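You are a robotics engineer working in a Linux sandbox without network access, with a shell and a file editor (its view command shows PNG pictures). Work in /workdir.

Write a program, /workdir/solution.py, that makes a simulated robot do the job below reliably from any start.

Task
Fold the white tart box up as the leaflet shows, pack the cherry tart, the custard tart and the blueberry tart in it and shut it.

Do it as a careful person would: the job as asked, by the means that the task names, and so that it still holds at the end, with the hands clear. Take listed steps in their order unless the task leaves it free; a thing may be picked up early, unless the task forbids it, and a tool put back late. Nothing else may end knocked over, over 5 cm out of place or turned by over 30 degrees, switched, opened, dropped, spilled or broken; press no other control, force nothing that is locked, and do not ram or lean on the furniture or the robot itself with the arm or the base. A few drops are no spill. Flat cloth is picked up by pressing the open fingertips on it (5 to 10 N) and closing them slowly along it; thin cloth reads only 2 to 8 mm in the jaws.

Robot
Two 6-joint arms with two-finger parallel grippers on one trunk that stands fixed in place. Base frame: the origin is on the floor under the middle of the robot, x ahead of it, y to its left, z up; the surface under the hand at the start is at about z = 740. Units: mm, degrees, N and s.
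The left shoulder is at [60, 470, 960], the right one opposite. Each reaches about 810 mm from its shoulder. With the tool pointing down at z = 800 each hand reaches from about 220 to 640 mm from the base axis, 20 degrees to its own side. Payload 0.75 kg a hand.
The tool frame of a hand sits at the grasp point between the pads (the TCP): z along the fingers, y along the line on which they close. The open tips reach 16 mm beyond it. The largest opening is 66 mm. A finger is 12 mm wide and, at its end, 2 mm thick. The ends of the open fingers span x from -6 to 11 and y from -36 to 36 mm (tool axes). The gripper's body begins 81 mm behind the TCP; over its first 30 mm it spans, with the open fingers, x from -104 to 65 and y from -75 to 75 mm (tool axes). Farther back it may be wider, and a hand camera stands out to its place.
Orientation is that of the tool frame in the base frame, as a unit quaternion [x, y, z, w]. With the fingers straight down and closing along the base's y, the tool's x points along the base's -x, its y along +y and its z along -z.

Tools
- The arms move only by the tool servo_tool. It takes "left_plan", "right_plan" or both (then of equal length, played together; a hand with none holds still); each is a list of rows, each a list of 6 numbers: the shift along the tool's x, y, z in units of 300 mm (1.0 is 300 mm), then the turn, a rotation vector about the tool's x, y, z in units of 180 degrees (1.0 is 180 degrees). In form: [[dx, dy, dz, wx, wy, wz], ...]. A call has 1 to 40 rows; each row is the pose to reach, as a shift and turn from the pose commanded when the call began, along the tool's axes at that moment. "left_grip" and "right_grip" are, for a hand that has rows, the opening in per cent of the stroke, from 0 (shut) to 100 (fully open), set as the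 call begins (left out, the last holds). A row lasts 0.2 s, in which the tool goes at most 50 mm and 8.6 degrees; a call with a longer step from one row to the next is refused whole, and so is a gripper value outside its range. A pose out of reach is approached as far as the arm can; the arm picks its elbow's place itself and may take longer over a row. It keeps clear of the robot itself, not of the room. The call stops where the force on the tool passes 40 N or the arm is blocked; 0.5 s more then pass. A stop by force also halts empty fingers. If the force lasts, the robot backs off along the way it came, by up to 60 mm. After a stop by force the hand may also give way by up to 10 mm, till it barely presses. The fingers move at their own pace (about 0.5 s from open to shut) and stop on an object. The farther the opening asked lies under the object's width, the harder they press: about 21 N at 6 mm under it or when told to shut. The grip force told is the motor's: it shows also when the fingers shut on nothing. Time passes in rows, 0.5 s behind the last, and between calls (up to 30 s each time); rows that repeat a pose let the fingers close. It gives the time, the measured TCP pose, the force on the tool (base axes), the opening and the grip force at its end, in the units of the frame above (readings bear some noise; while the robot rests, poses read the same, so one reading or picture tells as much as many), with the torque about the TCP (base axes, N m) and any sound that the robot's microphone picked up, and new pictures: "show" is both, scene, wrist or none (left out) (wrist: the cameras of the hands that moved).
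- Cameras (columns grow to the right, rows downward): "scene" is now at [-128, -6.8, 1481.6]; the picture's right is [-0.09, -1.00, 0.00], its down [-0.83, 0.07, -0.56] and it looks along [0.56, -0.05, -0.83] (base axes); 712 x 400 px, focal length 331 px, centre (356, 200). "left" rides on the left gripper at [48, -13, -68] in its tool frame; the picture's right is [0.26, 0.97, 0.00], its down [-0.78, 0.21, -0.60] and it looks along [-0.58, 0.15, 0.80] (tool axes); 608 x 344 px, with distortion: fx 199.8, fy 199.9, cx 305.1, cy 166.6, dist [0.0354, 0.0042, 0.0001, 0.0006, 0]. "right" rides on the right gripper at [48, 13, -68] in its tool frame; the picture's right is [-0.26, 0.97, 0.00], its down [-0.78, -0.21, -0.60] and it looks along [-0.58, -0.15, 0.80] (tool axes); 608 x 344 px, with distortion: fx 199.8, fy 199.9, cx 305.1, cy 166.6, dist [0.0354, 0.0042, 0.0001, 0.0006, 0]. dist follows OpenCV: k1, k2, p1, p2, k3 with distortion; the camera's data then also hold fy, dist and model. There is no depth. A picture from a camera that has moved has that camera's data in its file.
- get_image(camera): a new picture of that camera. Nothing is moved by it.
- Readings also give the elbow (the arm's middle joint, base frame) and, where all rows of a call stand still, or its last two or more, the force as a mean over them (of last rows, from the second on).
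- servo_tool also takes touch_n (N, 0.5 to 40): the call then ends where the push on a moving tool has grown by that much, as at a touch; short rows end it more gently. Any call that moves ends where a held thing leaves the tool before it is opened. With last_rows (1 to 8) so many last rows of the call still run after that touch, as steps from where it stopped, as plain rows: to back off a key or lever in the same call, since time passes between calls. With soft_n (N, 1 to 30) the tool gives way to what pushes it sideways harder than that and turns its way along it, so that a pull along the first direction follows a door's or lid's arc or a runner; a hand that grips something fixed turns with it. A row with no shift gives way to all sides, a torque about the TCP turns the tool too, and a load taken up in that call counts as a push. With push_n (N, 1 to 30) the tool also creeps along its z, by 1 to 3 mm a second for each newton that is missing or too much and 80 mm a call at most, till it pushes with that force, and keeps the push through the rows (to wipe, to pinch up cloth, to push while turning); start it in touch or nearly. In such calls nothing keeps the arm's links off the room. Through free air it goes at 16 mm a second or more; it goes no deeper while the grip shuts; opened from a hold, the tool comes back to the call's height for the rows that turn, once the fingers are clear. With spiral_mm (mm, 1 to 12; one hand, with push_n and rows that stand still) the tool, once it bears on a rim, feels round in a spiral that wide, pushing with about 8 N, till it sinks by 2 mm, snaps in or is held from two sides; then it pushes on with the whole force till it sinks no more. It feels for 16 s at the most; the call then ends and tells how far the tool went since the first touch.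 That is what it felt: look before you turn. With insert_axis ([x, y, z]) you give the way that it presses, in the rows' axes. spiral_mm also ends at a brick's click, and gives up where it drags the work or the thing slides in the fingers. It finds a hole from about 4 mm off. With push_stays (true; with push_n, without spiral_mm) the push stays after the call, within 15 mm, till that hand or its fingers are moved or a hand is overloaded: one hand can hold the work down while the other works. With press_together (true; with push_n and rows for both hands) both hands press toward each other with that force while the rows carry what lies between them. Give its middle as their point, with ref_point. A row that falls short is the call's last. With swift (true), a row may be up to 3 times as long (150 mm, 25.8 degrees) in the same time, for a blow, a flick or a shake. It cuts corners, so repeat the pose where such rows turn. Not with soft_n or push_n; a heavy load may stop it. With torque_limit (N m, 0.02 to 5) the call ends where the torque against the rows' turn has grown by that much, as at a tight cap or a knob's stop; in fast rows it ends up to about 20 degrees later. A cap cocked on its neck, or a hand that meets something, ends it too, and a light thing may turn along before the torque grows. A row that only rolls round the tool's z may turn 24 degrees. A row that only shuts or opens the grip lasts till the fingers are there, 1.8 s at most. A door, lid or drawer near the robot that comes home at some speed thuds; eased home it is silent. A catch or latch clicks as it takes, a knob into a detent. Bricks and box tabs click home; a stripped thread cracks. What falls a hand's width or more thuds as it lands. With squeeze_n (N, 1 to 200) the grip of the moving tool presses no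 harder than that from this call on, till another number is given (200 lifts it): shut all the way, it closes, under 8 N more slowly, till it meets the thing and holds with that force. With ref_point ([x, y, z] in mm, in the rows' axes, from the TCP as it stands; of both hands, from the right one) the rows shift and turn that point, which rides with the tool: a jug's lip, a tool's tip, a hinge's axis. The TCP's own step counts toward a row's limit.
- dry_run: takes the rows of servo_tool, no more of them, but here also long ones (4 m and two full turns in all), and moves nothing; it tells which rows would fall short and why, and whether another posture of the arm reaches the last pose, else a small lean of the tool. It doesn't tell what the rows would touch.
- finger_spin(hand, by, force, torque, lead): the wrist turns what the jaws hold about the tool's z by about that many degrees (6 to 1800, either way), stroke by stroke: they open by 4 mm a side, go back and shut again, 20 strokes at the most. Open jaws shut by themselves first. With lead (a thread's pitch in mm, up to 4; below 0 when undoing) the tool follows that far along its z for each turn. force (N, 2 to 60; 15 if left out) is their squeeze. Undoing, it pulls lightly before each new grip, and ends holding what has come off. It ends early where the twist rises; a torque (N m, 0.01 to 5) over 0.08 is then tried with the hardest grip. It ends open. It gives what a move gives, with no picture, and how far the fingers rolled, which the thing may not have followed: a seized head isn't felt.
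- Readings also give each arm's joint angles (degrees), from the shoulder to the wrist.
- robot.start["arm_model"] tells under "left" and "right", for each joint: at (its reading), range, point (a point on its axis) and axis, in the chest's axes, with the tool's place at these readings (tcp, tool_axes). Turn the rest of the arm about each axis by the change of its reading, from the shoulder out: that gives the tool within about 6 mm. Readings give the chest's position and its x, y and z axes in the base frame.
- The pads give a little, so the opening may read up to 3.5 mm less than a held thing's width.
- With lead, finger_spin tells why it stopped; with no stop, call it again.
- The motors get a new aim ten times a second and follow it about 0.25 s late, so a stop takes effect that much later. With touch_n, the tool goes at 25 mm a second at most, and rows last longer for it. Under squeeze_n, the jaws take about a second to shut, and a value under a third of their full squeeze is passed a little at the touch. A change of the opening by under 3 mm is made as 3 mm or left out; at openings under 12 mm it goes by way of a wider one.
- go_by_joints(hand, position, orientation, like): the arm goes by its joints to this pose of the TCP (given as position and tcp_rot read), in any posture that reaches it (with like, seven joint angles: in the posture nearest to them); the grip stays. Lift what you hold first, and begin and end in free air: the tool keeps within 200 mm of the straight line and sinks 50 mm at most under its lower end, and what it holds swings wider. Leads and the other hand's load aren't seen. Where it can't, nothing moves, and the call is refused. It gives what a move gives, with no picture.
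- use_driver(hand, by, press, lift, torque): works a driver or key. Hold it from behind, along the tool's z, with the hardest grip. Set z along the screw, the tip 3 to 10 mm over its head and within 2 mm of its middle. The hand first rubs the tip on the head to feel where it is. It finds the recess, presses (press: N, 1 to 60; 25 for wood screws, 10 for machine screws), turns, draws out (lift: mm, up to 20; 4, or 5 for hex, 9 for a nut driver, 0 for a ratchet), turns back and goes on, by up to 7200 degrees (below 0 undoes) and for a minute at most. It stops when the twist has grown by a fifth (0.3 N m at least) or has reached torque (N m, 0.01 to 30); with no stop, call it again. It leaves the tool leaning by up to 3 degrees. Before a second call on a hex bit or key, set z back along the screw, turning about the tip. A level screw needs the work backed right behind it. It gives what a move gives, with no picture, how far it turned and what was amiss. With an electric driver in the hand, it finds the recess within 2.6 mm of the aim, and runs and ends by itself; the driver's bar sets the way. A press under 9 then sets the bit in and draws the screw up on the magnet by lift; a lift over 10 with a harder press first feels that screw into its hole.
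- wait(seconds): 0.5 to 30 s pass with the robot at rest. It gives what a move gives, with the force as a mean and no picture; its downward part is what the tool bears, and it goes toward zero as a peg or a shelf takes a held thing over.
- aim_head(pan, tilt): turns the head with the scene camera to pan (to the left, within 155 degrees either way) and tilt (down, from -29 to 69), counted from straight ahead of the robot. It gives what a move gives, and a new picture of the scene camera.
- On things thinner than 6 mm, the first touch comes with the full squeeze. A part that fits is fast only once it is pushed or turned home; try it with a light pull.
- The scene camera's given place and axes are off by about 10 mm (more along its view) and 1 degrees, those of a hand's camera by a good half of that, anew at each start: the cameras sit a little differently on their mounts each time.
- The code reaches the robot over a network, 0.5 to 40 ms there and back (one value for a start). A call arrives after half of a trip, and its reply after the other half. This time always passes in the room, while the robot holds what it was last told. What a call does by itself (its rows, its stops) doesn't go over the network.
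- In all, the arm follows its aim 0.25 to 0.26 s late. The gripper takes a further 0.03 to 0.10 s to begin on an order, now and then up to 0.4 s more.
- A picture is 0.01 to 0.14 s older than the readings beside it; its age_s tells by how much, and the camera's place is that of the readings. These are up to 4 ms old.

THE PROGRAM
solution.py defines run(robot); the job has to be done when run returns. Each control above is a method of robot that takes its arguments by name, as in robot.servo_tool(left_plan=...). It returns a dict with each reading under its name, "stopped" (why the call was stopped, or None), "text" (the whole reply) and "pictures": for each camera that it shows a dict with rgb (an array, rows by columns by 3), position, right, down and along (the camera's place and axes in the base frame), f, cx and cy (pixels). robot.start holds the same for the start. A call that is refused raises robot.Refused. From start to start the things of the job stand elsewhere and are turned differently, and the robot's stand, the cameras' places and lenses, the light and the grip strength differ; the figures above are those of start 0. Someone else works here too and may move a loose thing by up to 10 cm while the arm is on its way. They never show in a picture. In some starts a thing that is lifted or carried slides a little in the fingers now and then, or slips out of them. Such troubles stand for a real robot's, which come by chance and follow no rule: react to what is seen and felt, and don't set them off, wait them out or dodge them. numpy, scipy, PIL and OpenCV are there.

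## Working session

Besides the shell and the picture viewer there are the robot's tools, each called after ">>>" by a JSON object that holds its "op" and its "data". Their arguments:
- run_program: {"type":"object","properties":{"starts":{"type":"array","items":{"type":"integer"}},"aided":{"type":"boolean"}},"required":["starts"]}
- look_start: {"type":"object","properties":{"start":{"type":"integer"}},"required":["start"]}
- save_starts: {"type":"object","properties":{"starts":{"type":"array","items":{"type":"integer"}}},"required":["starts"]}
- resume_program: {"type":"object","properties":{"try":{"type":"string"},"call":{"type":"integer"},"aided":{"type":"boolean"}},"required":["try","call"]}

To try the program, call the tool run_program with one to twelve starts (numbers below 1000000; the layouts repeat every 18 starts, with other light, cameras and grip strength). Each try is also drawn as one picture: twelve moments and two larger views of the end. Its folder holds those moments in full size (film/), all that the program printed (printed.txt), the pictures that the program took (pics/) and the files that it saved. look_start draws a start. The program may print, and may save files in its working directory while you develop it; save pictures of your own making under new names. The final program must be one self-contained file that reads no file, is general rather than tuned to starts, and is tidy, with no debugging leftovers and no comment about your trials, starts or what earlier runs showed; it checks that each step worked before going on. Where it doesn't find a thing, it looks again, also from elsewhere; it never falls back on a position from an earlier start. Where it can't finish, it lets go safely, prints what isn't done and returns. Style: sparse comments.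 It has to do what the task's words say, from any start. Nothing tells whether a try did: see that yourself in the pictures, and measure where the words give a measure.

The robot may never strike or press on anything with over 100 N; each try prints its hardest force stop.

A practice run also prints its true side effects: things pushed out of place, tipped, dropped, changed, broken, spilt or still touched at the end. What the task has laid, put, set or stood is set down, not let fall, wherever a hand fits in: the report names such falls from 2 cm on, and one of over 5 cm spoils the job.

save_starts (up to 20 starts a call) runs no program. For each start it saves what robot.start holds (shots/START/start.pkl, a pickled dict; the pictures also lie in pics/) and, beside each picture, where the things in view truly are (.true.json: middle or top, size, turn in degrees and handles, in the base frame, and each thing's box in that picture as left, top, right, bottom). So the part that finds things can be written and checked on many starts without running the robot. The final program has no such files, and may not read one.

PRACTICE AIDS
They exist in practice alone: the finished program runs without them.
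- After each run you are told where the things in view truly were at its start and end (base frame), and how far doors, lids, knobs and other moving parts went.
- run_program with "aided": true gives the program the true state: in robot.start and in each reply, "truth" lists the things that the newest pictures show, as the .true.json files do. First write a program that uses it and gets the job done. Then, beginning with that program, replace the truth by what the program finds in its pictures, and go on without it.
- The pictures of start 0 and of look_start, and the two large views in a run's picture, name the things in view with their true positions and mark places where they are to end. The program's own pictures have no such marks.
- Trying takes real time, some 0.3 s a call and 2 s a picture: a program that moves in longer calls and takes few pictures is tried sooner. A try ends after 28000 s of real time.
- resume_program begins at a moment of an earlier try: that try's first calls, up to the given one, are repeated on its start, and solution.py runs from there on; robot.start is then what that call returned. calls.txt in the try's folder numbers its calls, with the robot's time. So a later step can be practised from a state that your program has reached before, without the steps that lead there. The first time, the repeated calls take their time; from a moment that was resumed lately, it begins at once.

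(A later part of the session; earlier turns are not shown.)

```bash
cd /workdir; cat src/e_job.py
```

```text
# ---------------------------------------------------------------- moving the tarts and the box

PAD = TIP - [0, 0, 8]
JAWS = np.array([[(-13, -OPEN / 2, -78), (13, OPEN / 2, TIP[2])]])
TURNS = np.array(sorted(range(-90, 91, 15), key=abs))
SPOTS = [[-38, -26, 0], [32, -26, 0], [0, 28, 0]] + [[x, y, 0] for x in (-44, 0, 40) for y in (-38, 0, 38)]
BENCH, FRONT_BENCH = (435, -15, -82), (395, -30, -80)
EAR_IN = 74
SIDES_UP = {'far side': 90, 'far front ear': -36, 'far back ear': -36, 'near side': 90}
LATER = [Box(flat_pose(*BENCH), SIDES_UP), Box(flat_pose(*FRONT_BENCH), {**SIDES_UP, 'near front ear': 90})]
PLACES = [(x, y, yaw) for x in range(395, 456, 20) for y in (-45, -30, -15, 0, 20, 40, 60, 80)
          for yaw in (-88, -82, -76, -70)]
RUN_UP = np.array([[200, -25, 0], [345, -25, 0], [345, 25, 0], [200, 25, 0]])  # where the right hand comes in low


def stretch(P):
    return np.min([norm(P - shoulder(hand)[:2], axis=-1) for hand in SIGN], 0)


def shared(spot):
    return all(norm(spot - shoulder(hand)[:2]) < 650 for hand in SIGN)


class Carrier(Looker):
    def __init__(self, robot):
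        super().__init__(robot)
        self.stuck = set()  # tarts that no hand can set aside for now

    def see_to(self, what, done, action, guesses=(), tries=5):
        """Repeat an action until a look shows that it has worked. By what it has felt, the action may give
        narrower guesses for that look."""
        for attempt in range(tries):
            if done():
                return
            try:
                felt = action(attempt)
            except Failed as trouble:
                print('%s: %s' % (what, trouble))
                self.clear_hands()
                felt = None
            self.look(*felt or guesses)
        if not done():
            raise Failed('could not ' + what)

    def grasp_room(self, hand, kind, T):
        if block_gap(JAWS, tf(inv(T), self.things([kind]))) < 0:
            return -999
        return self.ease(hand, [shift(0, 0, 68) @ T, T], OPEN - 3, [kind])

    def grasps(self, hand, kind, centre, height, axis=UP):
        """Poses with the pads across a tart's rim, at each slant and spin of the hand, and the room that each has."""
        if abs(axis[2]) > .9:
            turns = [bearing(shoulder(hand)[:2] - centre) + TURNS]
        else:
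            turns = [[bearing(axis)], [bearing(-axis)]]
        return [best([flat_pose(*centre + 5 * axis[:2], turn) @ place(ry(slant) @ DOWN @ rz(spin), height * UP, PAD)
                      for turn in some], partial(self.grasp_room, hand, kind))
                for some in turns for slant in (8, 16, 24, 33, 42) for spin in (180, 0)]

    def pad_height(self, centre, tilt):
        inside = abs(tf(inv(self.box.base), [*centre, TABLE])[:2]).max() < 80
        return np.interp(tilt, [11, 34, 66, 97, 180], [13, 21, 22, 26, 9]) + CARD * inside

    def ways(self, kind, start, axis=UP):
        """A function that gives, for a goal, the hand and its two poses to take a tart there, and their room.
        A tart that has fallen over is set down so that it tips back."""
        picks = {hand: self.grasps(hand, kind, start, self.pad_height(start, tilt_of(axis)), axis) for hand in SIGN}
        limit = np.interp(tilt_of(axis), [0, 66, 180], [11, 34, 97])

        def way(goal):
            found, level = [(None, -999)], self.pad_height(goal, 0)
            for hand in [hand for hand in picks if max(room for _, room in picks[hand]) > TIGHT]:
                for (pick, first), (put, second) in product(picks[hand], self.grasps(hand, kind, goal, level)):
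                    tilt = tilt_of(put[:3, :3] @ pick[:3, :3].T @ axis)
                    awkward = tilt_of(-pick[:3, 2]) + tilt_of(-put[:3, 2]) + 4 * max(0, tilt + 11 - limit)
                    if tilt < limit:
                        put = shift(0, 0, self.pad_height(goal, tilt) - level) @ put
                        found.append(((hand, pick, put), min(0, first, second) - awkward / 12))
            return max(found, key=lambda way: way[1])
        return way

    def way_in(self, kind):
        """How a hand slides a far tart toward itself, with the pads as little short of its middle as can be."""
        def way(hand, turn, slant):
            frame = flat_pose(*centre, bearing(shoulder(hand)[:2] - centre) + turn)
            return hand, *[frame @ place(ry(a) @ DOWN @ rz(180), [x, 0, 15], PAD)
                           for a, x in ((slant, short), (42, short + 45))]

        centre = self.tarts[kind]
        for short in (0, 5, 10, 15, 20):
            found = best([way(*how) for how in product(SIGN, TURNS, (42, 50))],
                         lambda way: min(self.grasp_room(way[0], kind, T) for T in way[1:]))
            if found[1] > TIGHT + 5:
                break
        return found

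    def come_down(self, kind, hand, pick):
        """Bring a hand down over a tart; gives the pose to take it in, or None if it is not in its place."""
        def seen_elsewhere():
            start, axis = self.tarts[kind], self.axes[kind]
            self.check_tart(hand, kind)
            sight = unit([*start, TABLE + 20] - tf(self.arm[hand].pose, [48, 0, -68]))
            return norm(np.cross([*self.tarts[kind] - start, 0], sight)) > 13 or self.axes[kind] @ axis < .95

        offset = shift(*-self.tarts[kind], 0) @ pick
        self.retreat(OTHER[hand])
        self.hover(hand, pick, 75, grip=OPEN, squeeze_n=200)
        if seen_elsewhere():
            return None
        pick = shift(*self.tarts[kind], 0) @ offset
        self.go(hand, shift(0, 0, 26 + 20 * self.fallen(kind)) @ pick)
        self.settle(hand)
        return None if seen_elsewhere() or kind in self.unsure else pick

    def move_tart(self, kind, choose):
        """Carry a tart by the way that `choose` picks; one that is too far out for that is slid nearer first."""
        for _ in range(5):
            found = choose(self.ways(kind, self.tarts[kind], self.axes[kind]))
            far = found[1] < TIGHT and stretch(self.tarts[kind]) > 680 and not self.fallen(kind)
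            hand, pick, put = need(self.way_in(kind) if far else found)
            pick = self.come_down(kind, hand, pick)
            if pick is None:
                if kind in self.unsure or self.packed(kind):
                    break
            elif far:
                self.pinch(kind, hand, pick)
                self.go(hand, put, step=6, free=False)
                self.set_down(hand, put, 0)
                self.find_tarts()
            else:
                self.carry(kind, hand, pick, put)
                return self.check_tart(hand, kind)
        raise Failed('the %s tart is not where it seemed to be' % kind)

    def holds(self, hand):
        return 35 < self.arm[hand].width < 57

    def pinch(self, kind, hand, pick):
        """Take a tart softly by its sides."""
        self.go(hand, pick, step=8)
        self.unsure.add(kind)
        self.go(hand, pick, grip=30, squeeze_n=3, hold=8)
        if not self.holds(hand):
            self.set_down(hand, pick, 0)
            raise Failed('the fingers have missed the %s tart' % kind)

    def carry(self, kind, hand, pick, put):
        arm, base = self.arm[hand], self.box.base
        self.pinch(kind, hand, pick)
        del self.tarts[kind]
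        passing = np.linspace(tf(pick, PAD), tf(put, PAD), 40)
        height = 70 if norm(self.things(())[:, None, :2] - passing[:, :2], axis=2).min() < 45 else 30
        try:
            self.hover(hand, put, height, carrying=True)
            if height > 30:
                self.box_at(self.follow(base, [self.view('scene')], ())[1].base)
            if not self.holds(hand):
                raise Failed('the %s tart has slipped out of the fingers' % kind)
            if apart(base, self.box.base, (0, 0, 0))[0] > 8:
                raise NoRoom('the box has moved')
            self.set_down(hand, put)
        except Failed as trouble:
            if self.holds(hand) and 'left the tool' not in str(trouble):
                self.hover(hand, pick, height, carrying=True)
                self.set_down(hand, pick)
            raise
        finally:
            self.tarts[kind] = tf(arm.goal, PAD)[:2]

    def set_down(self, hand, T, above=24):
        if above:
            self.go(hand, shift(0, 0, above) @ T, carrying=True)
            self.settle(hand)
            self.go(hand, T, step=8, carrying=True)
        self.go(hand, T, grip=OPEN - 3, squeeze_n=200, hold=2)
        self.rise(hand, 90)

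    def clearance(self, boxes, passing=()):
        """How far each cell of the table is from the ground that some boxes and the work on them take up."""
        ground = [outline for box in [*boxes, *passing] for outline in box.corners()]
        ground += [tf(box.base, RUN_UP) for box in boxes if box.angle['near front ear'] > EAR_IN > box.angle['front']]
        return self.room.grid.distance(self.room.grid.paint(ground))

    def stuck_gap(self, *ground):
        return min([self.room.grid.read(self.clearance(*ground), self.tarts[kind])[0] - 37 for kind in self.stuck],
                   default=99)

    def free_spots(self, kind, clearance):
        """Places on the table for a tart, the nearest first."""
        grid, start = self.room.grid, self.tarts[kind]
        free = ((clearance > 48) & (self.room.edge > 38) & (self.room.obstacle > 65) & (stretch(grid.points) < 655)
                & (grid.points[..., 0] > 285) & (grid.points[..., 1] < 330))
        for other in set(self.tarts) - {kind}:
            free &= norm(grid.points - self.tarts[other], axis=2) > 63
        spots = grid.points[free]
        while len(spots):
            spot = spots[(norm(spots - start, axis=1) + 2 * np.maximum(stretch(spots) - 600, 0)).argmin()]
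            spots = spots[norm(spots - spot, axis=1) > 25]
            yield spot

    def set_aside(self, kind, *clearances):
        """Put a tart on free ground, or where the other hand can take it over."""
        def choose(way):
            rate = lambda spot: way(spot)[1] + 8
            found = best([spot for some in clearances for spot in islice(self.free_spots(kind, some), 12)], rate)
            if found[1] < TIGHT and not shared(self.tarts[kind]):
                found = best(islice(filter(shared, self.free_spots(kind, self.clearance([self.box]))), 12), rate)
            return found if found[1] < TIGHT else way(found[0])

        self.move_tart(kind, choose)

    def clear_way(self, route):
        """Set aside the tarts that lie in the way of the box, or that its walls would put out of reach."""
        def in_the_way(kind):
            least, present = (self.room.grid.read(some, self.tarts[kind]) for some in (now, self.clearance([self.box])))
            near = least < (min(29, present - 4) if kind in self.stuck else 38)
            return (near or self.fallen(kind) and kind not in self.stuck) and not self.packed(kind)

        boxes = [Box(base, self.box.angle) for base in route]
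        now = self.clearance(boxes[-1:], boxes)
        early = self.box.angle['far side'] > 70 > self.box.angle['near side']
        remote = {kind for kind, centre in self.tarts.items() if early and stretch(centre) > 662}
        for _ in range(9):
            blocking = list(filter(in_the_way, self.tarts))
            if not (blocking or remote):
                return
            kind = min(blocking or remote, key=lambda kind: self.tarts[kind][1])
            remote.discard(kind)
            self.clear_hands()
            try:
                self.set_aside(kind, self.clearance(boxes[-1:] + LATER, boxes), now)
            except Failed as trouble:
                print('set the %s tart aside: %s' % (kind, trouble))
                if blocking and isinstance(trouble, NoRoom):
                    self.stuck.add(kind)
                    break
            self.find_tarts()
        raise Failed('the tarts are in the way')

    def pack(self, kind):
        """Put a tart in the box, or nearer to it if no hand gets it there in one go."""
        def choose(way):
            others = [centre for other, centre in self.tarts.items() if other != kind]
            goal = best(tf(self.box.base, SPOTS)[:, :2], lambda spot: norm(others - spot, axis=1).min() - 58)[0]
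            found = way(goal)
            if found[1] < -20:
                spots = sorted(self.free_spots(kind, self.clearance([self.box])), key=lambda spot: norm(spot - goal))
                relay, room = best(spots[:25], lambda spot: min(way(spot)[1] + 12, self.ways(kind, spot)(goal)[1] + 18))
                return way(relay) if room > found[1] + 18 else found
            return found

        if self.fallen(kind):
            self.set_aside(kind, self.clearance([self.box]))
        else:
            self.move_tart(kind, choose)

    def pick_rooms(self, kind):
        centre, axis = self.tarts[kind], self.axes[kind]
        height = self.pad_height(centre, tilt_of(axis))
        yield max(room for hand in SIGN for _, room in self.grasps(hand, kind, centre, height, axis)) + 10

    def pack_tarts(self):
        for _ in range(14):
            self.find_tarts()
            left = [kind for kind in TARTS if not self.packed(kind)]
            if not left:
                return
            cramped = False
            try:
                self.pack(left[0])
            except Failed as trouble:
                print('pack the %s tart: %s' % (left[0], trouble))
                cramped = isinstance(trouble, NoRoom)
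            self.clear_hands()
            self.look()
            if cramped:
                self.bring(partial(self.pick_rooms, left[0]))
        raise Failed('could not pack the %s tart' % left[0])

    def drag(self, route):
        """Press on the flat box with the open fingertips and draw it along."""
        hand, arm = 'left', self.arm['left']
        spots = [place(rz(spin) @ DOWN, [x, y, CARD])
                 for y in (0, -50) for x in (-60, 0, 50) for spin in (0, 180, 90, 270)]
        spot = need(best(spots, lambda T: self.ease(hand, [base @ T for base in route[::4]], 50)))
        T = self.approach(hand, spot, grip=50)
        self.go(hand, shift(0, 0, 6) @ T)
        self.settle(hand)
        self.go(hand, T, press=8, rows=3)
        self.go(hand, route[-1] @ spot, step=10, turn=3)
        self.insist(hand)
        arm.goal = arm.pose
        self.go(hand, shift(0, 0, 4) @ arm.goal, press=0)
        self.rise(hand, 90)

    def slide(self, route):
        """Take the box by its far side and slide it along."""
        hand = 'left'
        side = Box(np.eye(4), self.box.angle).frames()['far side']
        grasps = [place(ry(lean) @ DOWN @ rz(spin), tf(side, [x, 108.5, CARD / 2]))
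                  for lean in (0, -10, 10, -20, -30) for x in (-30, -55, 0, 30) for spin in (0, 180)]
        grasp = need(best(grasps, lambda T: min(self.ease(hand, [base @ T for base in route[::4]], 40, CREASES),
                                                self.ease(hand, [route[0] @ T], 40, ['far side']))))
< truncated lines 306-641 >
        def action(_):
            self.bring(rooms, bench)
            self.hold(OTHER[hand], *holder, width=50 * (end == 'back'))
            return self.twist(hand, ear)

        for ear in ears:
            self.see_to('fold the ' + ear, lambda: self.box.angle[ear] > EAR_IN, action, [span(ear, -52, 108)])
        self.clear_hands()

    def at_front(self, turn, finger, x, z, slant, width=0):
        """The right hand with its jaws along the box; finger 1 is the one ahead, -1 the one behind."""
        return self.box.base @ place(ry(slant) @ DOWN @ rz(turn), [x, 0, z], fingertip(-finger * np.sign(turn), width))

    def curling_turn(self):
        return best((90, -90), lambda turn: self.ease('right', [
            self.at_front(turn, 1, 215, 4, 45), self.at_front(turn, -1, 91, 41, 0, 40),
            self.at_front(turn, -1, 91, 2, 0, 30)], 30, CREASES))

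    def raise_front(self, turn):
        """Stand the front wall up, with one finger behind it and the other over the inner wall."""
        hand, angle = 'right', self.box.angle
        lead, trail = partial(self.at_front, turn, 1), partial(self.at_front, turn, -1)
        stroke = lambda *path: self.go(hand, *[lead(x, z, 45) for x, z in path], step=6, free=False)
        if angle['front'] > 30 and angle['top'] + angle['inner'] > 70:
            self.go(hand, self.approach(hand, inv(self.box.base) @ trail(150, 50, 45, 46), 110, grip=46), step=15)
            return self.jaws_at(turn, (116, 27, 45, 46), (103, 34, 45, 46), (88, 36, 45, 46), (88, 40, 45, 32))
        if angle['front'] < 15:
            self.go(hand, self.approach(hand, inv(self.box.base) @ lead(216, 3.5, 45), grip=0), step=15)
            self.settle(hand)
            stroke((191, 3.5))
            stroke((187, 17), (180, 32), (167, 48))
        else:
            self.approach(hand, inv(self.box.base) @ lead(200, 20, 45), 130, grip=0)
            stroke((200, 20))
        stroke((165, 4), (143, 3))
        stroke((140, 14), (133, 28), (122, 40), (110, 48), (100, 51))
        self.jaws_at(turn, (103, 55, 45, 13), (101, 52, 45, 28))
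        for x, z in ((76, 70), (70, 64), (67, 56), (70, 57)):
            self.go(hand, lead(x, z, 45, 28), step=5, free=False)

    def jaws_at(self, turn, *steps):
        """Lead the right hand's outer fingertip along the front wall: x, z, slant and opening for each step."""
        for x, z, slant, width in steps:
            T = self.at_front(turn, -1, x, z, slant, width)
            self.go('right', T, grip=width, step=8, turn=4, rows=3, free=False)

    def curl_front(self, turn):
        """Curl the front wall up and the inner wall over and down."""
        hand, trail, jaws = 'right', partial(self.at_front, turn, -1), partial(self.jaws_at, turn)
        self.raise_front(turn)
        # The narrow top of the wall is creased first, or the inner wall would take all of the bending.
        jaws((88, 44, 45, 22), (87, 46, 45, 16))
        for force in (8, 14, 19):
            self.go(hand, trail(87, 46, 45, 16), press=force, at=fingertip(-np.sign(turn), 16), rows=3, hold=2)
        self.wait(4)
        self.go(hand, trail(89, 46, 45, 16), press=0, rows=3, free=False)
        jaws((92, 40, 40, 26), (95, 33, 22, 38), (94, 25, 0, 42))

    def seat_tabs(self, turn):
        """Squeeze the foot of the double wall, which brings the tabs over their slots, and pull it down."""
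        hand, trail, jaws = 'right', partial(self.at_front, turn, -1), partial(self.jaws_at, turn)
        jaws((93, 15, 0, 35), (92, 9, 0, 30), (92, 7, 0, 23), (92, 7, 0, 16), (92, 8, 0, 10))
        self.go(hand, trail(91, 9, 0, 9), grip=0, rows=3, hold=3, free=False)
        for force in (8, 14, 20, 26):
            if self.clicks < 2:
                self.go(hand, trail(91, 6, 0, 9), press=force, rows=3, hold=2)
        self.go(hand, trail(91, 8, 0, 9), press=0, rows=3, free=False)
        jaws((95, 9, 0, 20))
        self.go(hand, trail(95, 90, 0, 20), free=False)
        self.box.angle.update(LOCKED)

    def press_top(self):
        self.clear_hands()
        self.hold('right', 86, 20, 55, OPEN)
        for force in (22, 27, 30):
            if self.clicks < 2:
                self.go('right', self.arm['right'].goal, press=force, rows=4, hold=3)
        self.clear_hands()

    def lock_front(self):
        def rooms():
            yield self.room.support(tf(self.box.base, [92, 0, 0])) - 33
            yield from self.hold_rooms('left', -50, 30)
            yield self.curling_turn()[1]

        def action(attempt):
            curled = self.box.angle['inner'] > 85
            if curled and attempt % 2:
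                return self.press_top()
            if attempt > 1 and not curled:
                self.raise_inner()
            self.bring(rooms)
            self.hold('left', -50, 30, width=30)
            turn = need(self.curling_turn())
            if curled:
                T = self.approach('right', inv(self.box.base) @ self.at_front(turn, -1, 99, 25, 0, 42), grip=42)
                self.go('right', T, step=15)
            else:
                self.curl_front(turn)
            self.seat_tabs(turn)

        self.clicks = 0
        self.see_to('lock the front wall', lambda: self.clicks > 1, action, [FRONT_STATES], 8)
        self.box.angle.update(LOCKED)
        self.clear_hands()


# ---------------------------------------------------------------- the lid

SHUT = {'back': 88., 'lid': 93., 'flap': 86.}
BACK_STATES = [{'back': back, 'lid': lid} for back in range(0, 57, 4) for lid in (0, 6, 12, 18)]
TUCKED_OR_NOT = ([Hidden(lid=lid, flap=92) for lid in (81, 85, 89)]
                 + [{'lid': lid, 'flap': flap} for lid in (77, 81, 85, 89) for flap in (52, 40, 25, 10)])
LID_STATES = [[Hidden(SHUT)] + [{'back': back, 'lid': lid, 'flap': flap} for back in range(34, 89, 6)
                                for lid in range(0, 91, 6) for flap in (56, 10)],
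              [Hidden({'near wing': 91})] + span('near wing', 0, 24),
              [Hidden({'far wing': 91})] + span('far wing', 0, 24)]


class Job(Folder):
    def behind(self, x, z, tilt, width=OPEN):
        """The left hand from behind the box, its jaws one above the other and the upper fingertip at x, z."""
        return self.box.base @ place(ry(-tilt) @ DOWN @ rz(-90), [x, 0, z], fingertip(-1, width))

    def under_lid(self, radius, angle, tilt, width=OPEN):
        """The same with the fingertip under the lid, which is in line with the back wall."""
        x, z = -89 - radius * cos(angle) - 3 * sin(angle), 1.5 + radius * sin(angle) - 3 * cos(angle)
        return self.behind(x, z, tilt, width)

    def under_flap(self, depth):
        """The same with the jaws shut and their tip below the flap's edge, or some way in under it."""
        x, _, z = tf(Box(np.eye(4), self.box.angle).frames()['flap'], [-356, 0, 0])
        slope = deg(np.arctan2(z, -89 - x))
        x, z = x + depth * cos(slope) - 16 * sin(slope), max(3.5, z - depth * sin(slope) - 16 * cos(slope))
        return self.behind(x, z, np.interp(z, [5, 50], [45, 60]), 0), slope

    def raise_back(self):
        """A finger gets under the flap, lifts the lid, slides down it and stands the back wall up."""
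        hand, under = 'left', self.under_lid
        ready = inv(self.box.base) @ self.under_flap(-18)[0]
        self.go(hand, self.approach(hand, ready, tf(ready, TIP)[2] + 100, grip=0), step=15)
        self.settle(hand)
        T, now = self.under_flap(9)
        self.go(hand, T, step=6, free=False)
        lift = (254, 6, 48), (250, 14, 58), (238, 30, 62), (215, max(45, now + 1), 67)
        self.go(hand, *[under(*step, 0) for step in lift if step[1] > now], step=10, free=False)
        self.go(hand, under(195, 60, 70), grip=OPEN, step=12)
        self.go(hand, under(100, 66, 70), step=12)
        self.go(hand, under(92, 80, 70), under(92, 95, 70), step=6)
        self.wait(12)
        self.peek('up')
        self.go(hand, *[under(100, a, 72) for a in (80, 65, 55)], under(135, 42, 75), step=10)
        self.go(hand, under(150, 36, 75), self.behind(-320, 110, 75), step=12)
        self.box.angle['back'] = 41.

    def lid_rooms(self):
        yield from self.hold_rooms('right', 80, 45, 60)
        yield self.ease('left', [self.under_lid(238, 30, 62, 0), self.under_lid(195, 60, 70),
                                 self.behind(-320, 110, 75), self.under_lid(92, 95, 70)], OPEN, CREASES)
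        yield self.tucking_turn()[1]

    def open_lid(self):
        def rooms():
            yield self.ease('left', [self.under_flap(depth)[0] for depth in (-18, 9)], 0, CREASES) + 15
            yield from self.lid_rooms()

        def action(attempt):
            if self.box.angle['flap'] < 20 and self.box.angle['back'] < 6:
                self.bring(lambda: [self.lifting_stance('left', 'flap')[0][1]])
                self.lift_edge('left', 'flap', attempt)
                return [span('flap', 0, 72)]
            self.bring(rooms)
            self.hold('right', 30, 15)
            self.raise_back()

        self.see_to('raise the back wall', lambda: self.box.angle['back'] > 33, action,
                    [BACK_STATES, span('flap', 0, 48)], 12)

    def fold_in(self, name, enough):
        """Fold a wing or the flap of the raised lid. As a wing is twisted, the fingers bend the flap back."""
        def rooms():
            yield from self.hold_rooms('right', 30, 15)
            yield self.twisting_grasp('left', name)[1] + 6

        def action(_):
            self.bring(rooms)
            self.hold('right', 30, 15)
            felt = self.twist('left', name)
            return felt and [span('flap', -12, 80)] + felt

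        self.see_to('fold the ' + name, lambda: self.box.angle[name] > enough, action,
                    [BACK_STATES, span('flap', -12, 80), span(name, 0, 108)], 6)

    def at_flap(self, turn, elevation, fold):
        """The right hand astride the flap's crease, one fingertip on the lid and one on the flap, and its opening."""
        def lid(u, v):
            return -89 + u * cos(elevation) - v * sin(elevation), 54.5 + u * sin(elevation) + v * cos(elevation)

        x, z = lid(168.4 + 32 * cos(fold) + 1.5 * sin(fold), 1.5 * cos(fold) - 32 * sin(fold))
        back, up = np.subtract(lid(143, 1.5), (x, z)) * [-1, 1]
        width = np.hypot(back, up)
        return self.at_front(turn, -1, x, z, max(25, deg(np.arctan2(up, back))), width), width

    def tucking_turn(self):
        return best((90, -90), lambda turn: self.ease('right', [self.at_flap(turn, *state)[0] for state in
                                                                ((42, 60), (20, 112), (12, 108))], 50, CREASES))

    def tip_lid(self):
        """The left hand tips the lid over and stays behind the box, while the right one pins it."""
        under = partial(self.under_lid, width=54)
        self.hold('right', 83, 45, 57, 40)
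        self.go('left', self.approach('left', inv(self.box.base) @ self.behind(-320, 110, 75), 200, grip=54))
        self.go('left', under(150, 36, 75), under(135, 42, 75), under(100, 55, 72), under(92, 70, 70),
                under(92, 90, 70), step=8)
        self.go('left', *[self.behind(-92 + 54 * cos(t), 44 + 54 * sin(t), t, 54) for t in (70, 60, 50, 40)], step=3)
        self.box.angle.update({'back': 90., 'lid': 56., 'near back ear': 90., 'far back ear': 90.})
        T = self.arm['right'].goal
        self.go('right', shift(0, 0, 4) @ T, press=0, rows=2)
        self.go('right', T @ shift(0, 0, -30), shift(0, 0, -25) @ T @ shift(0, 0, -90))
        self.rise('right', 190)
        self.look(span('lid', 40, 76), span('flap', 0, 80))

    def tuck_flap(self, turn):
        """The right hand bends the flap in and brings the lid down until the flap is behind the inner wall."""
        hand, fold = 'right', min(self.box.angle['flap'], 62)
        self.swing(hand, self.at_flap(turn, 42, fold)[0], grip=62)
        self.settle(hand, 1.5)
        for state in ((30, 62), (25, 80), (22, 97), (21, 118), (17, 118), (12, 112)):
            T, width = self.at_flap(turn, *state)
            self.go(hand, T, grip=width, step=5, turn=4, rows=3, free=False)
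        # Were the jaws opened first, the lid would rise and let the flap out.
        self.go(hand, self.at_front(turn, 1, 51, 82, 35, width), self.at_front(turn, 1, 51, 75, 20, width), free=False)
        self.go(hand, self.at_front(turn, 1, 51, 73, 20, 56), grip=56, rows=4, free=False)
        self.box.angle.update(back=88., lid=85., flap=92.)

    def tucked(self):
        return self.box.angle['back'] + self.box.angle['lid'] > 160 and self.box.angle['flap'] > 75

    def close_lid(self, attempt):
        if not self.tucked():
            self.bring(self.lid_rooms)
        turn = need(self.tucking_turn())
        on_lid = lambda z: self.at_front(turn, 1, 51, z, 20, 56)
        if self.tucked():
            self.approach('right', inv(self.box.base) @ on_lid(73), grip=56)
        else:
            self.tip_lid()
            self.tuck_flap(turn)
            self.look(TUCKED_OR_NOT)
        if self.tucked() or attempt > 1:
            self.go('right', on_lid(60), step=4, free=False)
            self.go('right', on_lid(55), press=8, at=fingertip(-np.sign(turn), 56), rows=4)
            self.wait(10)
            self.box.angle.update(SHUT)
            if not self.parked('left'):
                self.go('left', self.arm['left'].goal @ shift(0, 0, -60), step=10)
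            self.go('right', on_lid(62), press=0, rows=3)
        self.rise('right', 110 if self.tucked() else 200)
        self.clear_hands()
        self.wait(5)

    def is_shut(self):
        angle = self.box.angle
        return self.tucked() and angle['back'] + angle['lid'] > 175 and min(angle['near wing'], angle['far wing']) > 70

    def bench_rooms(self):
        yield self.lifting_stance('right', 'inner')[0][1]
        yield from self.side_rooms('near side')

    def fold_box(self):
        self.get_bearings()
        self.fold_side('far side')
        self.bring(self.bench_rooms)
        if self.surveys < 2:
            self.survey(6)
        self.fold_side('near side')
        self.raise_inner()
        self.fold_ears('front')
        self.lock_front()
        self.fold_ears('back')
        self.open_lid()
        self.fold_in('far wing', 83)
        self.fold_in('near wing', 83)
        self.fold_in('flap', 50)
        self.clear_hands()

    def shut_box(self):
        self.see_to('shut the lid', self.is_shut, self.close_lid, LID_STATES, 4)

    def do(self):
        stages = {'fold the box': self.fold_box, 'pack the tarts': self.pack_tarts, 'shut the box': self.shut_box}
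        for i, stage in enumerate(stages.values()):
            try:
                stage()
            except Exception as trouble:
                print('Not done: %s (%s).' % (', '.join(list(stages)[i:]), trouble))
                with suppress(Exception):
                    self.clear_hands()
                return
        print('The box is folded, packed and shut.')
```

```bash
cd /workdir; sed -n 300,645p src/e_job.py
```

```text
        hand = 'left'
        side = Box(np.eye(4), self.box.angle).frames()['far side']
        grasps = [place(ry(lean) @ DOWN @ rz(spin), tf(side, [x, 108.5, CARD / 2]))
                  for lean in (0, -10, 10, -20, -30) for x in (-30, -55, 0, 30) for spin in (0, 180)]
        grasp = need(best(grasps, lambda T: min(self.ease(hand, [base @ T for base in route[::4]], 40, CREASES),
                                                self.ease(hand, [route[0] @ T], 40, ['far side']))))
        T = self.approach(hand, grasp, 90, grip=40)
        self.go(hand, T)
        self.settle(hand, 1.5)
        self.go(hand, T, grip=0, squeeze_n=16, hold=4, free=False)
        try:
            self.go(hand, *[shift(0, 0, 1.5) @ base @ grasp for base in route[1:]], step=15, turn=4)
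            self.settle(hand, 2)
        finally:
            self.box_at(min(route, key=lambda base: sum(apart(base @ grasp, self.arm[hand].pose))))
        self.go(hand, route[-1] @ grasp, grip=30, hold=2, free=False)
        self.rise(hand, 90)

    def route(self, goal):
        """Poses of the box on its way to a goal, near the robot and clear of the leaflet."""
        def at(t, dip, power):
            x, y, _ = (start + (goal - start) * t)[:3, 3]
            return flat_pose(x - dip * sin(180 * t), y, yaw_of(start) + turn * t ** power)

        def room(route):
            rooms = [min(self.gap_at(base), self.room.support(base[:2, 3]) - 55, base[0, 3] - min(335, start[0, 3]))
                     for base in route[2:]]
            passing = self.stuck_gap([], [Box(base, self.box.angle) for base in route])
            return min(*rooms, 3 * (passing - min(0, self.stuck_gap([self.box]))) + 12)

        start = self.box.base
        turn = wrap(yaw_of(goal) - yaw_of(start))
        dips = [1.4 * abs(turn), .7 * abs(turn), 0, 40]
        return best([[at(t, dip, power) for t in np.linspace(0, 1, 17)] for dip in dips for power in (.6, 1, 2, 4)],
                    room)[0]

    def gap_at(self, base):
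        return self.room.gap(Box(base, self.box.angle).rims()) - 18

    def room_at(self, base, rooms):
        """The least of the rooms that a step would have with the box elsewhere, and no tart or other hand about."""
        box = self.box
        self.box, self.alone = Box(base, box.angle), True
        least = min(self.room.support(base[:2, 3]) - 50, self.stuck_gap([self.box]))
        for room in rooms():
            least = min(least, room)
            if least < -40:
                break
        self.box, self.alone = box, False
        return least

    def better_place(self, rooms, bench):
        """Where a step has more room than it has now, if it needs more."""
        start = self.box.base
        here = self.room_at(start, rooms)
        if here > -8:
            return None
        if self.box.angle['far side'] < 70:
            shifts = [(x, y) for x in range(-120, 121, 20) for y in range(-160, 161, 20)]
            places = [shift(*d, 0) @ start for d in sorted(shifts, key=norm)]
        else:
            places = [flat_pose(*p) for p in sorted(PLACES, key=lambda p: norm(np.subtract(p, bench) * [1, 1, 3]))]
        goal, there = best([base for base in places if self.gap_at(base) > 0],
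                           lambda base: self.room_at(base, rooms) - 4)
        return goal if there > here + 2 else None

    def bring(self, rooms, bench=BENCH):
        """Get the box to where a step has room, and the tarts out of its way."""
        self.stuck = set()
        for attempt in range(7):
            goal = self.better_place(rooms, bench) if attempt < 6 else None
            try:
                if goal is None:
                    self.clear_way([self.box.base])
                    if min(norm(self.box.base[:2, 3] - known[:2]) for known in self.calibration.places) > 160:
                        self.survey(6)
                    return
                self.find_tarts()
                route = self.route(goal)
                self.clear_way(route)
                self.drag(route) if self.box.angle['far side'] < 70 else self.slide(route)
            except Failed as trouble:
                print('make room: %s' % trouble)
                self.clear_hands()
            self.look()
        raise Failed('no room can be made for the next step')


# ---------------------------------------------------------------- folding

def fingertip(side, width=OPEN):
    return TIP + [0, side * width / 2, 0]


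class Stance:
    """Poses of a hand that rolls about its inner fingertip, which stands just behind a crease."""

    def __init__(self, box, name, along, flip, lean, inset):
        self.box, self.name, self.flip = box, name, flip
        self.foot = np.array([along, -inset, 0.])
        self.R = ry(lean) @ DOWN @ rz(90 - 90 * flip)
        self.floor = CARD

    def frame(self):
        return self.box.crease(self.name) @ shift(0, 0, -CARD / 2)

    def at(self, width):
        return fingertip(-self.flip, width)

    def pose(self, roll, width, height=CARD):
        return self.frame() @ place(rx(roll) @ self.R, self.foot + [0, 0, height + self.floor - CARD], self.at(width))

    def settle_on(self, T, width):
        """Take the place where the fingertip has come to stand; gives the hand's roll there."""
        p = tf(inv(self.frame()) @ T, self.at(width))
        self.foot[:2], self.floor = p[:2], p[2]
        return deg(np.arcsin(self.flip * T[2, 1]))


STANDS = {'far side': (-45, -65, -15, 15, 45, 65), 'near side': (45, 65, 25, 0, -25, -50), 'flap': (0, 30, -30),
          'inner': (0, -20, 20, -50, 50)}
# For each kind of panel: its holds (slant, place along the crease, radius), the squeeze, the angle to twist it to,
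# the seconds to keep it there, and the angle that it springs back to. The flap's spring is to hold the lid shut.
TWISTS = {'ear': ([(-slant, 11, 40 - slant / 8) for slant in (10, 20, 0, 30, -10, -20)], 18, 150, 4, 88.),
          'wing': ([(slant, 39, 36) for slant in (20, 15, 10, 5, 0, 30)], 200, 151, 12, 88.),
          'flap': ([(slant, along, 24) for slant in (60, 52, 68, 45) for along in (0, -25)], 200, 122, .5, 58.)}
FRONT = ('front', 'top', 'inner')
FRONT_STATES = [LOCKED] + [{'front': a, 'top': share * a, 'inner': b}
                           for a in range(0, 61, 6) for share in (0, .6, 1) for b in (18, 36, 54, 70)]


class Folder(Carrier):
    def __init__(self, robot):
        super().__init__(robot)
        self.lifted, self.shallow = set(), set()

    def stance(self, hand, name, inset, rolls, spare=0):
        """How the hand best stands astride a crease, one fingertip `inset` behind it, and the room that it has."""
        def room(stance):
            outer = tf(stance.pose(0, OPEN), fingertip(stance.flip))
            poses = [stance.pose(0, OPEN, 90)] + [stance.pose(roll, width) for roll, width in rolls]
            return min(2 * (self.room.support(outer) - 16), self.ease(hand, poses, OPEN, (name, 'inner')) + spare)

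        return best([Stance(self.box, name, along, flip, lean, inset)
                     for lean in (0, 6, -6, 12, -12) for along in STANDS[name] for flip in (1, -1)], room)

    def lifting_stance(self, hand, name, slips=0):
        """After slips the hand stands closer to the crease, or more upright at the cost of some room."""
        reach, angle = (51, 40) if name == 'inner' else (length_of(name), 53)
        inset = 3.5 if slips % 2 else min(11, 62 - reach)
        rolls = [(-4, OPEN), (angle / 2, 60), (angle, 60)]
        return self.stance(hand, name, inset, rolls, 12 * (slips % 4 > 1)), reach, angle

    def folding_stance(self, hand, name):
        """A side is folded to 154 degrees, from where it springs back to upright."""
        last = 48
        inset = (length_of(name) * sin(16) + CARD) / cos(last)
        if self.box.angle[name] >= 20:
            inset = min(inset, OPEN - 6 - length_of(name) * cos(self.box.angle[name]))
        return self.stance(hand, name, inset, [(0, OPEN), (last / 2, 30), (last, 12)]), inset, last

    def side_rooms(self, name):
        if self.box.angle[name] < 20:
            yield self.lifting_stance('left', name)[0][1]
        yield self.folding_stance('left', name)[0][1] + 10

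    def stand(self, hand, stance, roll, width, force):
        self.approach(hand, inv(self.box.base) @ stance.pose(roll, width), 90, grip=width)
        self.go(hand, stance.pose(roll, width, 30), stance.pose(roll, width, 8), step=10)
        self.settle(hand)
        self.go(hand, stance.pose(roll, width, 3.5), press=force, rows=4, at=stance.at(width * .6))

    def roll_to(self, hand, stance, roll, width, brace=0, press=20, **options):
        """Roll about the pressed inner fingertip; brace takes part of the jaws' pull off that fingertip."""
        self.go(hand, stance.pose(roll, width), press=press, at=stance.at(width),
                push=-brace * stance.frame()[:2, 1], turn=4, rows=2, **options)

    def drop_edge(self, hand, stance):
        arm = self.arm[hand]
        roll = stance.settle_on(arm.pose, arm.width)
        widths = np.linspace(arm.width, OPEN, 2 + int((OPEN - arm.width) / 9))[1:]
        self.roll_to(hand, stance, roll, arm.width, press=12)
        for roll, width in [(roll, w) for w in widths] + [(3, OPEN)]:
            self.roll_to(hand, stance, roll, width, press=10, grip=width)
        self.go(hand, stance.pose(3, OPEN, 10), press=0, rows=2)
        self.go(hand, stance.pose(0, OPEN, 80))

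    def lift_edge(self, hand, name, attempt):
        """Raise a panel off the table: one fingertip pins the card behind the crease, the other presses on the
        panel's edge from outside and lifts it as the hand rolls."""
        arm, flat = self.arm[hand], self.box.angle[name] < 4
        found, reach, angle = self.lifting_stance(hand, name, attempt * flat)
        stance = need(found)
        width = reach - stance.foot[1] + 4
        self.stand(hand, stance, -4, width, 14)
        level = stance.settle_on(arm.pose, arm.width)
        heights = lambda: tf(arm.pose, [fingertip(stance.flip, arm.width), stance.at(arm.width)])[:, 2]
        ground, inner = heights()
        # Shift the load to the inner fingertip until the outer one barely touches the table.
        for level in level + np.arange(1, 8) * .45:
            self.roll_to(hand, stance, level, width)
            before, (outer, inner) = inner, heights()
            ground = min(ground, outer)
            if outer > ground + .3 and inner > before - .25:
                break
        stance.settle_on(arm.pose, arm.width)
        self.roll_to(hand, stance, level, width - 4, 2, grip=reach - 10, squeeze_n=11 if flat else 7.5, hold=2)
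        for roll in (level + .8, angle * .35, angle * .7, angle):
            if arm.width > reach - 6:
                self.roll_to(hand, stance, roll, arm.width - (roll > 5) * 2, 4)
        if arm.width > reach - 6 and arm.grip_force > 2.5:
            self.lifted.add(name)
        self.wait(3)
        self.drop_edge(hand, stance)

    def fold_over(self, hand, name):
        """Fold a raised side: one fingertip pins the card behind the crease, the other closes on the side and
        stands it up, and the hand rolls over with it."""
        arm, edge = self.arm[hand], length_of(name) * cos(self.box.angle[name])
        found, inset, last = self.folding_stance(hand, name)
        stance = need(found)
        self.stand(hand, stance, -1, OPEN, 16)
        stance.settle_on(arm.pose, arm.width)
        roll, stuck = -1.5, False
        for _ in range(14):
            if arm.width < inset * cos(roll) + 17:
                break
            if stuck and roll >= last:
                return self.drop_edge(hand, stance)
            roll, aim = min(roll + 17 * stuck, last), arm.width - 7
            self.roll_to(hand, stance, roll, aim + 3 * stuck, 2, grip=aim, squeeze_n=12)
            stuck = arm.width > aim + 3.5 and arm.grip_force > 7
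        self.roll_to(hand, stance, last, arm.width)
        if arm.width > 24:
            self.roll_to(hand, stance, last, arm.width / 2 + 4, grip=arm.width / 2 + 4)
        self.roll_to(hand, stance, last, 3 + inset / 5, grip=0, squeeze_n=200, hold=3)
        self.wait(5)
        self.roll_to(hand, stance, last, arm.width, press=9)
        for roll, width in ((last, arm.width + 9), (last / 2, inset + 14), (0, inset + 22)):
            self.roll_to(hand, stance, roll, width, press=9, grip=width)
        self.go(hand, stance.pose(0, width, 10), press=0, rows=2)
        self.go(hand, stance.pose(0, width + 16, 24), stance.pose(0, width + 16, 80), grip=width + 16)
        # From a low start the jaws can't reach far enough in to push the ears out of the way.
        self.shallow = {name} if edge > 35 else set()

    def fold_side(self, name):
        """Fold a flat side so far that it stays up."""
        def action(attempt):
            self.bring(partial(self.side_rooms, name))
            if self.box.angle[name] < 20:
                self.lift_edge('left', name, attempt)
            else:
                self.fold_over('left', name)

        ears = [ear for ear in CREASES if PANELS[ear][0] == name]
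        states = [{**state, **dict.fromkeys(ears, bent)} for state in span(name, 0, 108)
                  for bent in ((0, -36) if state[name] > 70 else (0,))]
        self.see_to('fold the ' + name, lambda: self.box.angle[name] > 84 and name not in self.shallow, action,
                    [states] + [span(ear, -52, 0) for ear in ears], 10)

    def raise_inner(self):
        """Make the inner wall stand off the table, so that a finger gets under it. The pictures may show too
        little of this, so it also counts that the jaws have held its edge on the way up."""
        def action(attempt):
            self.bring(lambda: [self.lifting_stance('right', 'inner')[0][1]])
            self.lift_edge('right', 'inner', attempt)

        raised = lambda: sum(self.box.angle[name] for name in FRONT)
        self.lifted.discard('inner')
        self.clear_hands()
        self.see_to('raise the inner wall', lambda: raised() > 10 or 'inner' in self.lifted, action,
                    [span('inner', 0, 40)], 8)
        self.clear_hands()

    def holding(self, hand, x, slant, z=CARD):
        return place(ry(SIGN[hand] * slant) @ DOWN @ rz(180 * (hand == 'left')), [x, 0, z + 2])

    def hold_rooms(self, hand, x, slant, z=CARD):
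        T = self.box.base @ self.holding(hand, x, slant, z)
        yield 2 * (self.room.support(tf(T, TIP)) - 18)
        yield self.ease(hand, [shift(0, 0, 60) @ T, T], 0, CREASES)

    def hold(self, hand, x, slant, z=CARD, width=0):
        """Pin the box to the table with the fingertips, the hand leaning away along it."""
        if not self.arm[hand].press:
            self.retreat(OTHER[hand])
            T = self.approach(hand, self.holding(hand, x, slant, z), grip=width)
            self.go(hand, shift(0, 0, 5) @ T)
            self.settle(hand, 1.5)
            self.go(hand, T, press=15, rows=4)

    def held(self, name, grasp, angle):
        """The hand on a panel that it has turned to an angle; an ear draws its side upright."""
        box, parent = self.box, PANELS[name][0]
        crease = box.crease(name)
        if name.endswith('ear'):
            upright = box.crease(parent) @ pose(rx(90)) @ inv(PANELS[parent][1]) @ PANELS[name][1]
            crease = blend(crease, upright, min(1, abs(angle - box.angle[name]) / 30))
        return crease @ pose(rx(angle)) @ grasp

    def twisting_grasp(self, hand, name):
        """How the hand best takes a panel by its faces, slanted to its crease, and the room that it has."""
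        def room(grasp):
            poses = [self.held(name, grasp, a) for a in np.linspace(self.box.angle[name], last, 7)]
            touching = name, PANELS[name][0], 'flap'
            return self.ease(hand, [poses[0] @ shift(0, 0, -60)] + poses, 20, touching)

        holds, _, last, _, _ = TWISTS[name.split()[-1]]
        end = -1 if name == 'flap' else np.sign(self.box.crease(name)[2, 0])
        return best([place(rz(end * slant) @ ry(-90 * end) @ rz(spin), [end * along, radius, 0])
                     for slant, along, radius in holds for spin in (90, -90)], room)

    def twist(self, hand, name):
        """Take a panel by its faces and twist it round its crease. If the jaws kept hold, gives the angles that it
        may have sprung back to."""
        grasp, (_, force, last, seconds, rest) = need(self.twisting_grasp(hand, name)), TWISTS[name.split()[-1]]
        held = lambda *angles: [self.held(name, grasp, a) for a in angles]
        back = shift(0, 0, -66)
        ready = inv(self.box.base) @ held(self.box.angle[name])[0] @ back
        self.approach(hand, ready, tf(ready, TIP)[2], grip=36)
        now = self.box.angle[name]
        self.go(hand, held(now)[0] @ back, *held(now), step=15)
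        self.settle(hand, 1.5)
        self.go(hand, *held(now), grip=0, squeeze_n=force, hold=4, free=False)
        self.go(hand, *held(*np.linspace(now, last, 20)[1:]), free=False)
        self.wait(seconds)
        self.peek('waited')
        kept = self.arm[hand].width > 1.2
        self.go(hand, *held(*np.linspace(last, rest, 8)[1:]), free=False)
        self.go(hand, *held(rest), grip=24, hold=2, free=False)
        self.go(hand, held(rest)[0] @ back)
        if kept:
            self.box.angle[name] = rest
            return [span(name, rest - 24, rest + 20)]

    def fold_ears(self, end):
        hand, holder, bench = ('right', (-50, 30), FRONT_BENCH) if end == 'front' else ('left', (86, 30, 55), BENCH)
        ears = ['far %s ear' % end, 'near %s ear' % end]

        def rooms():
            yield from self.hold_rooms(OTHER[hand], *holder)
            yield from (self.twisting_grasp(hand, ear)[1] + 6 for ear in ears if self.box.angle[ear] < EAR_IN)

        def action(_):
            self.bring(rooms, bench)
            self.hold(OTHER[hand], *holder, width=50 * (end == 'back'))
```

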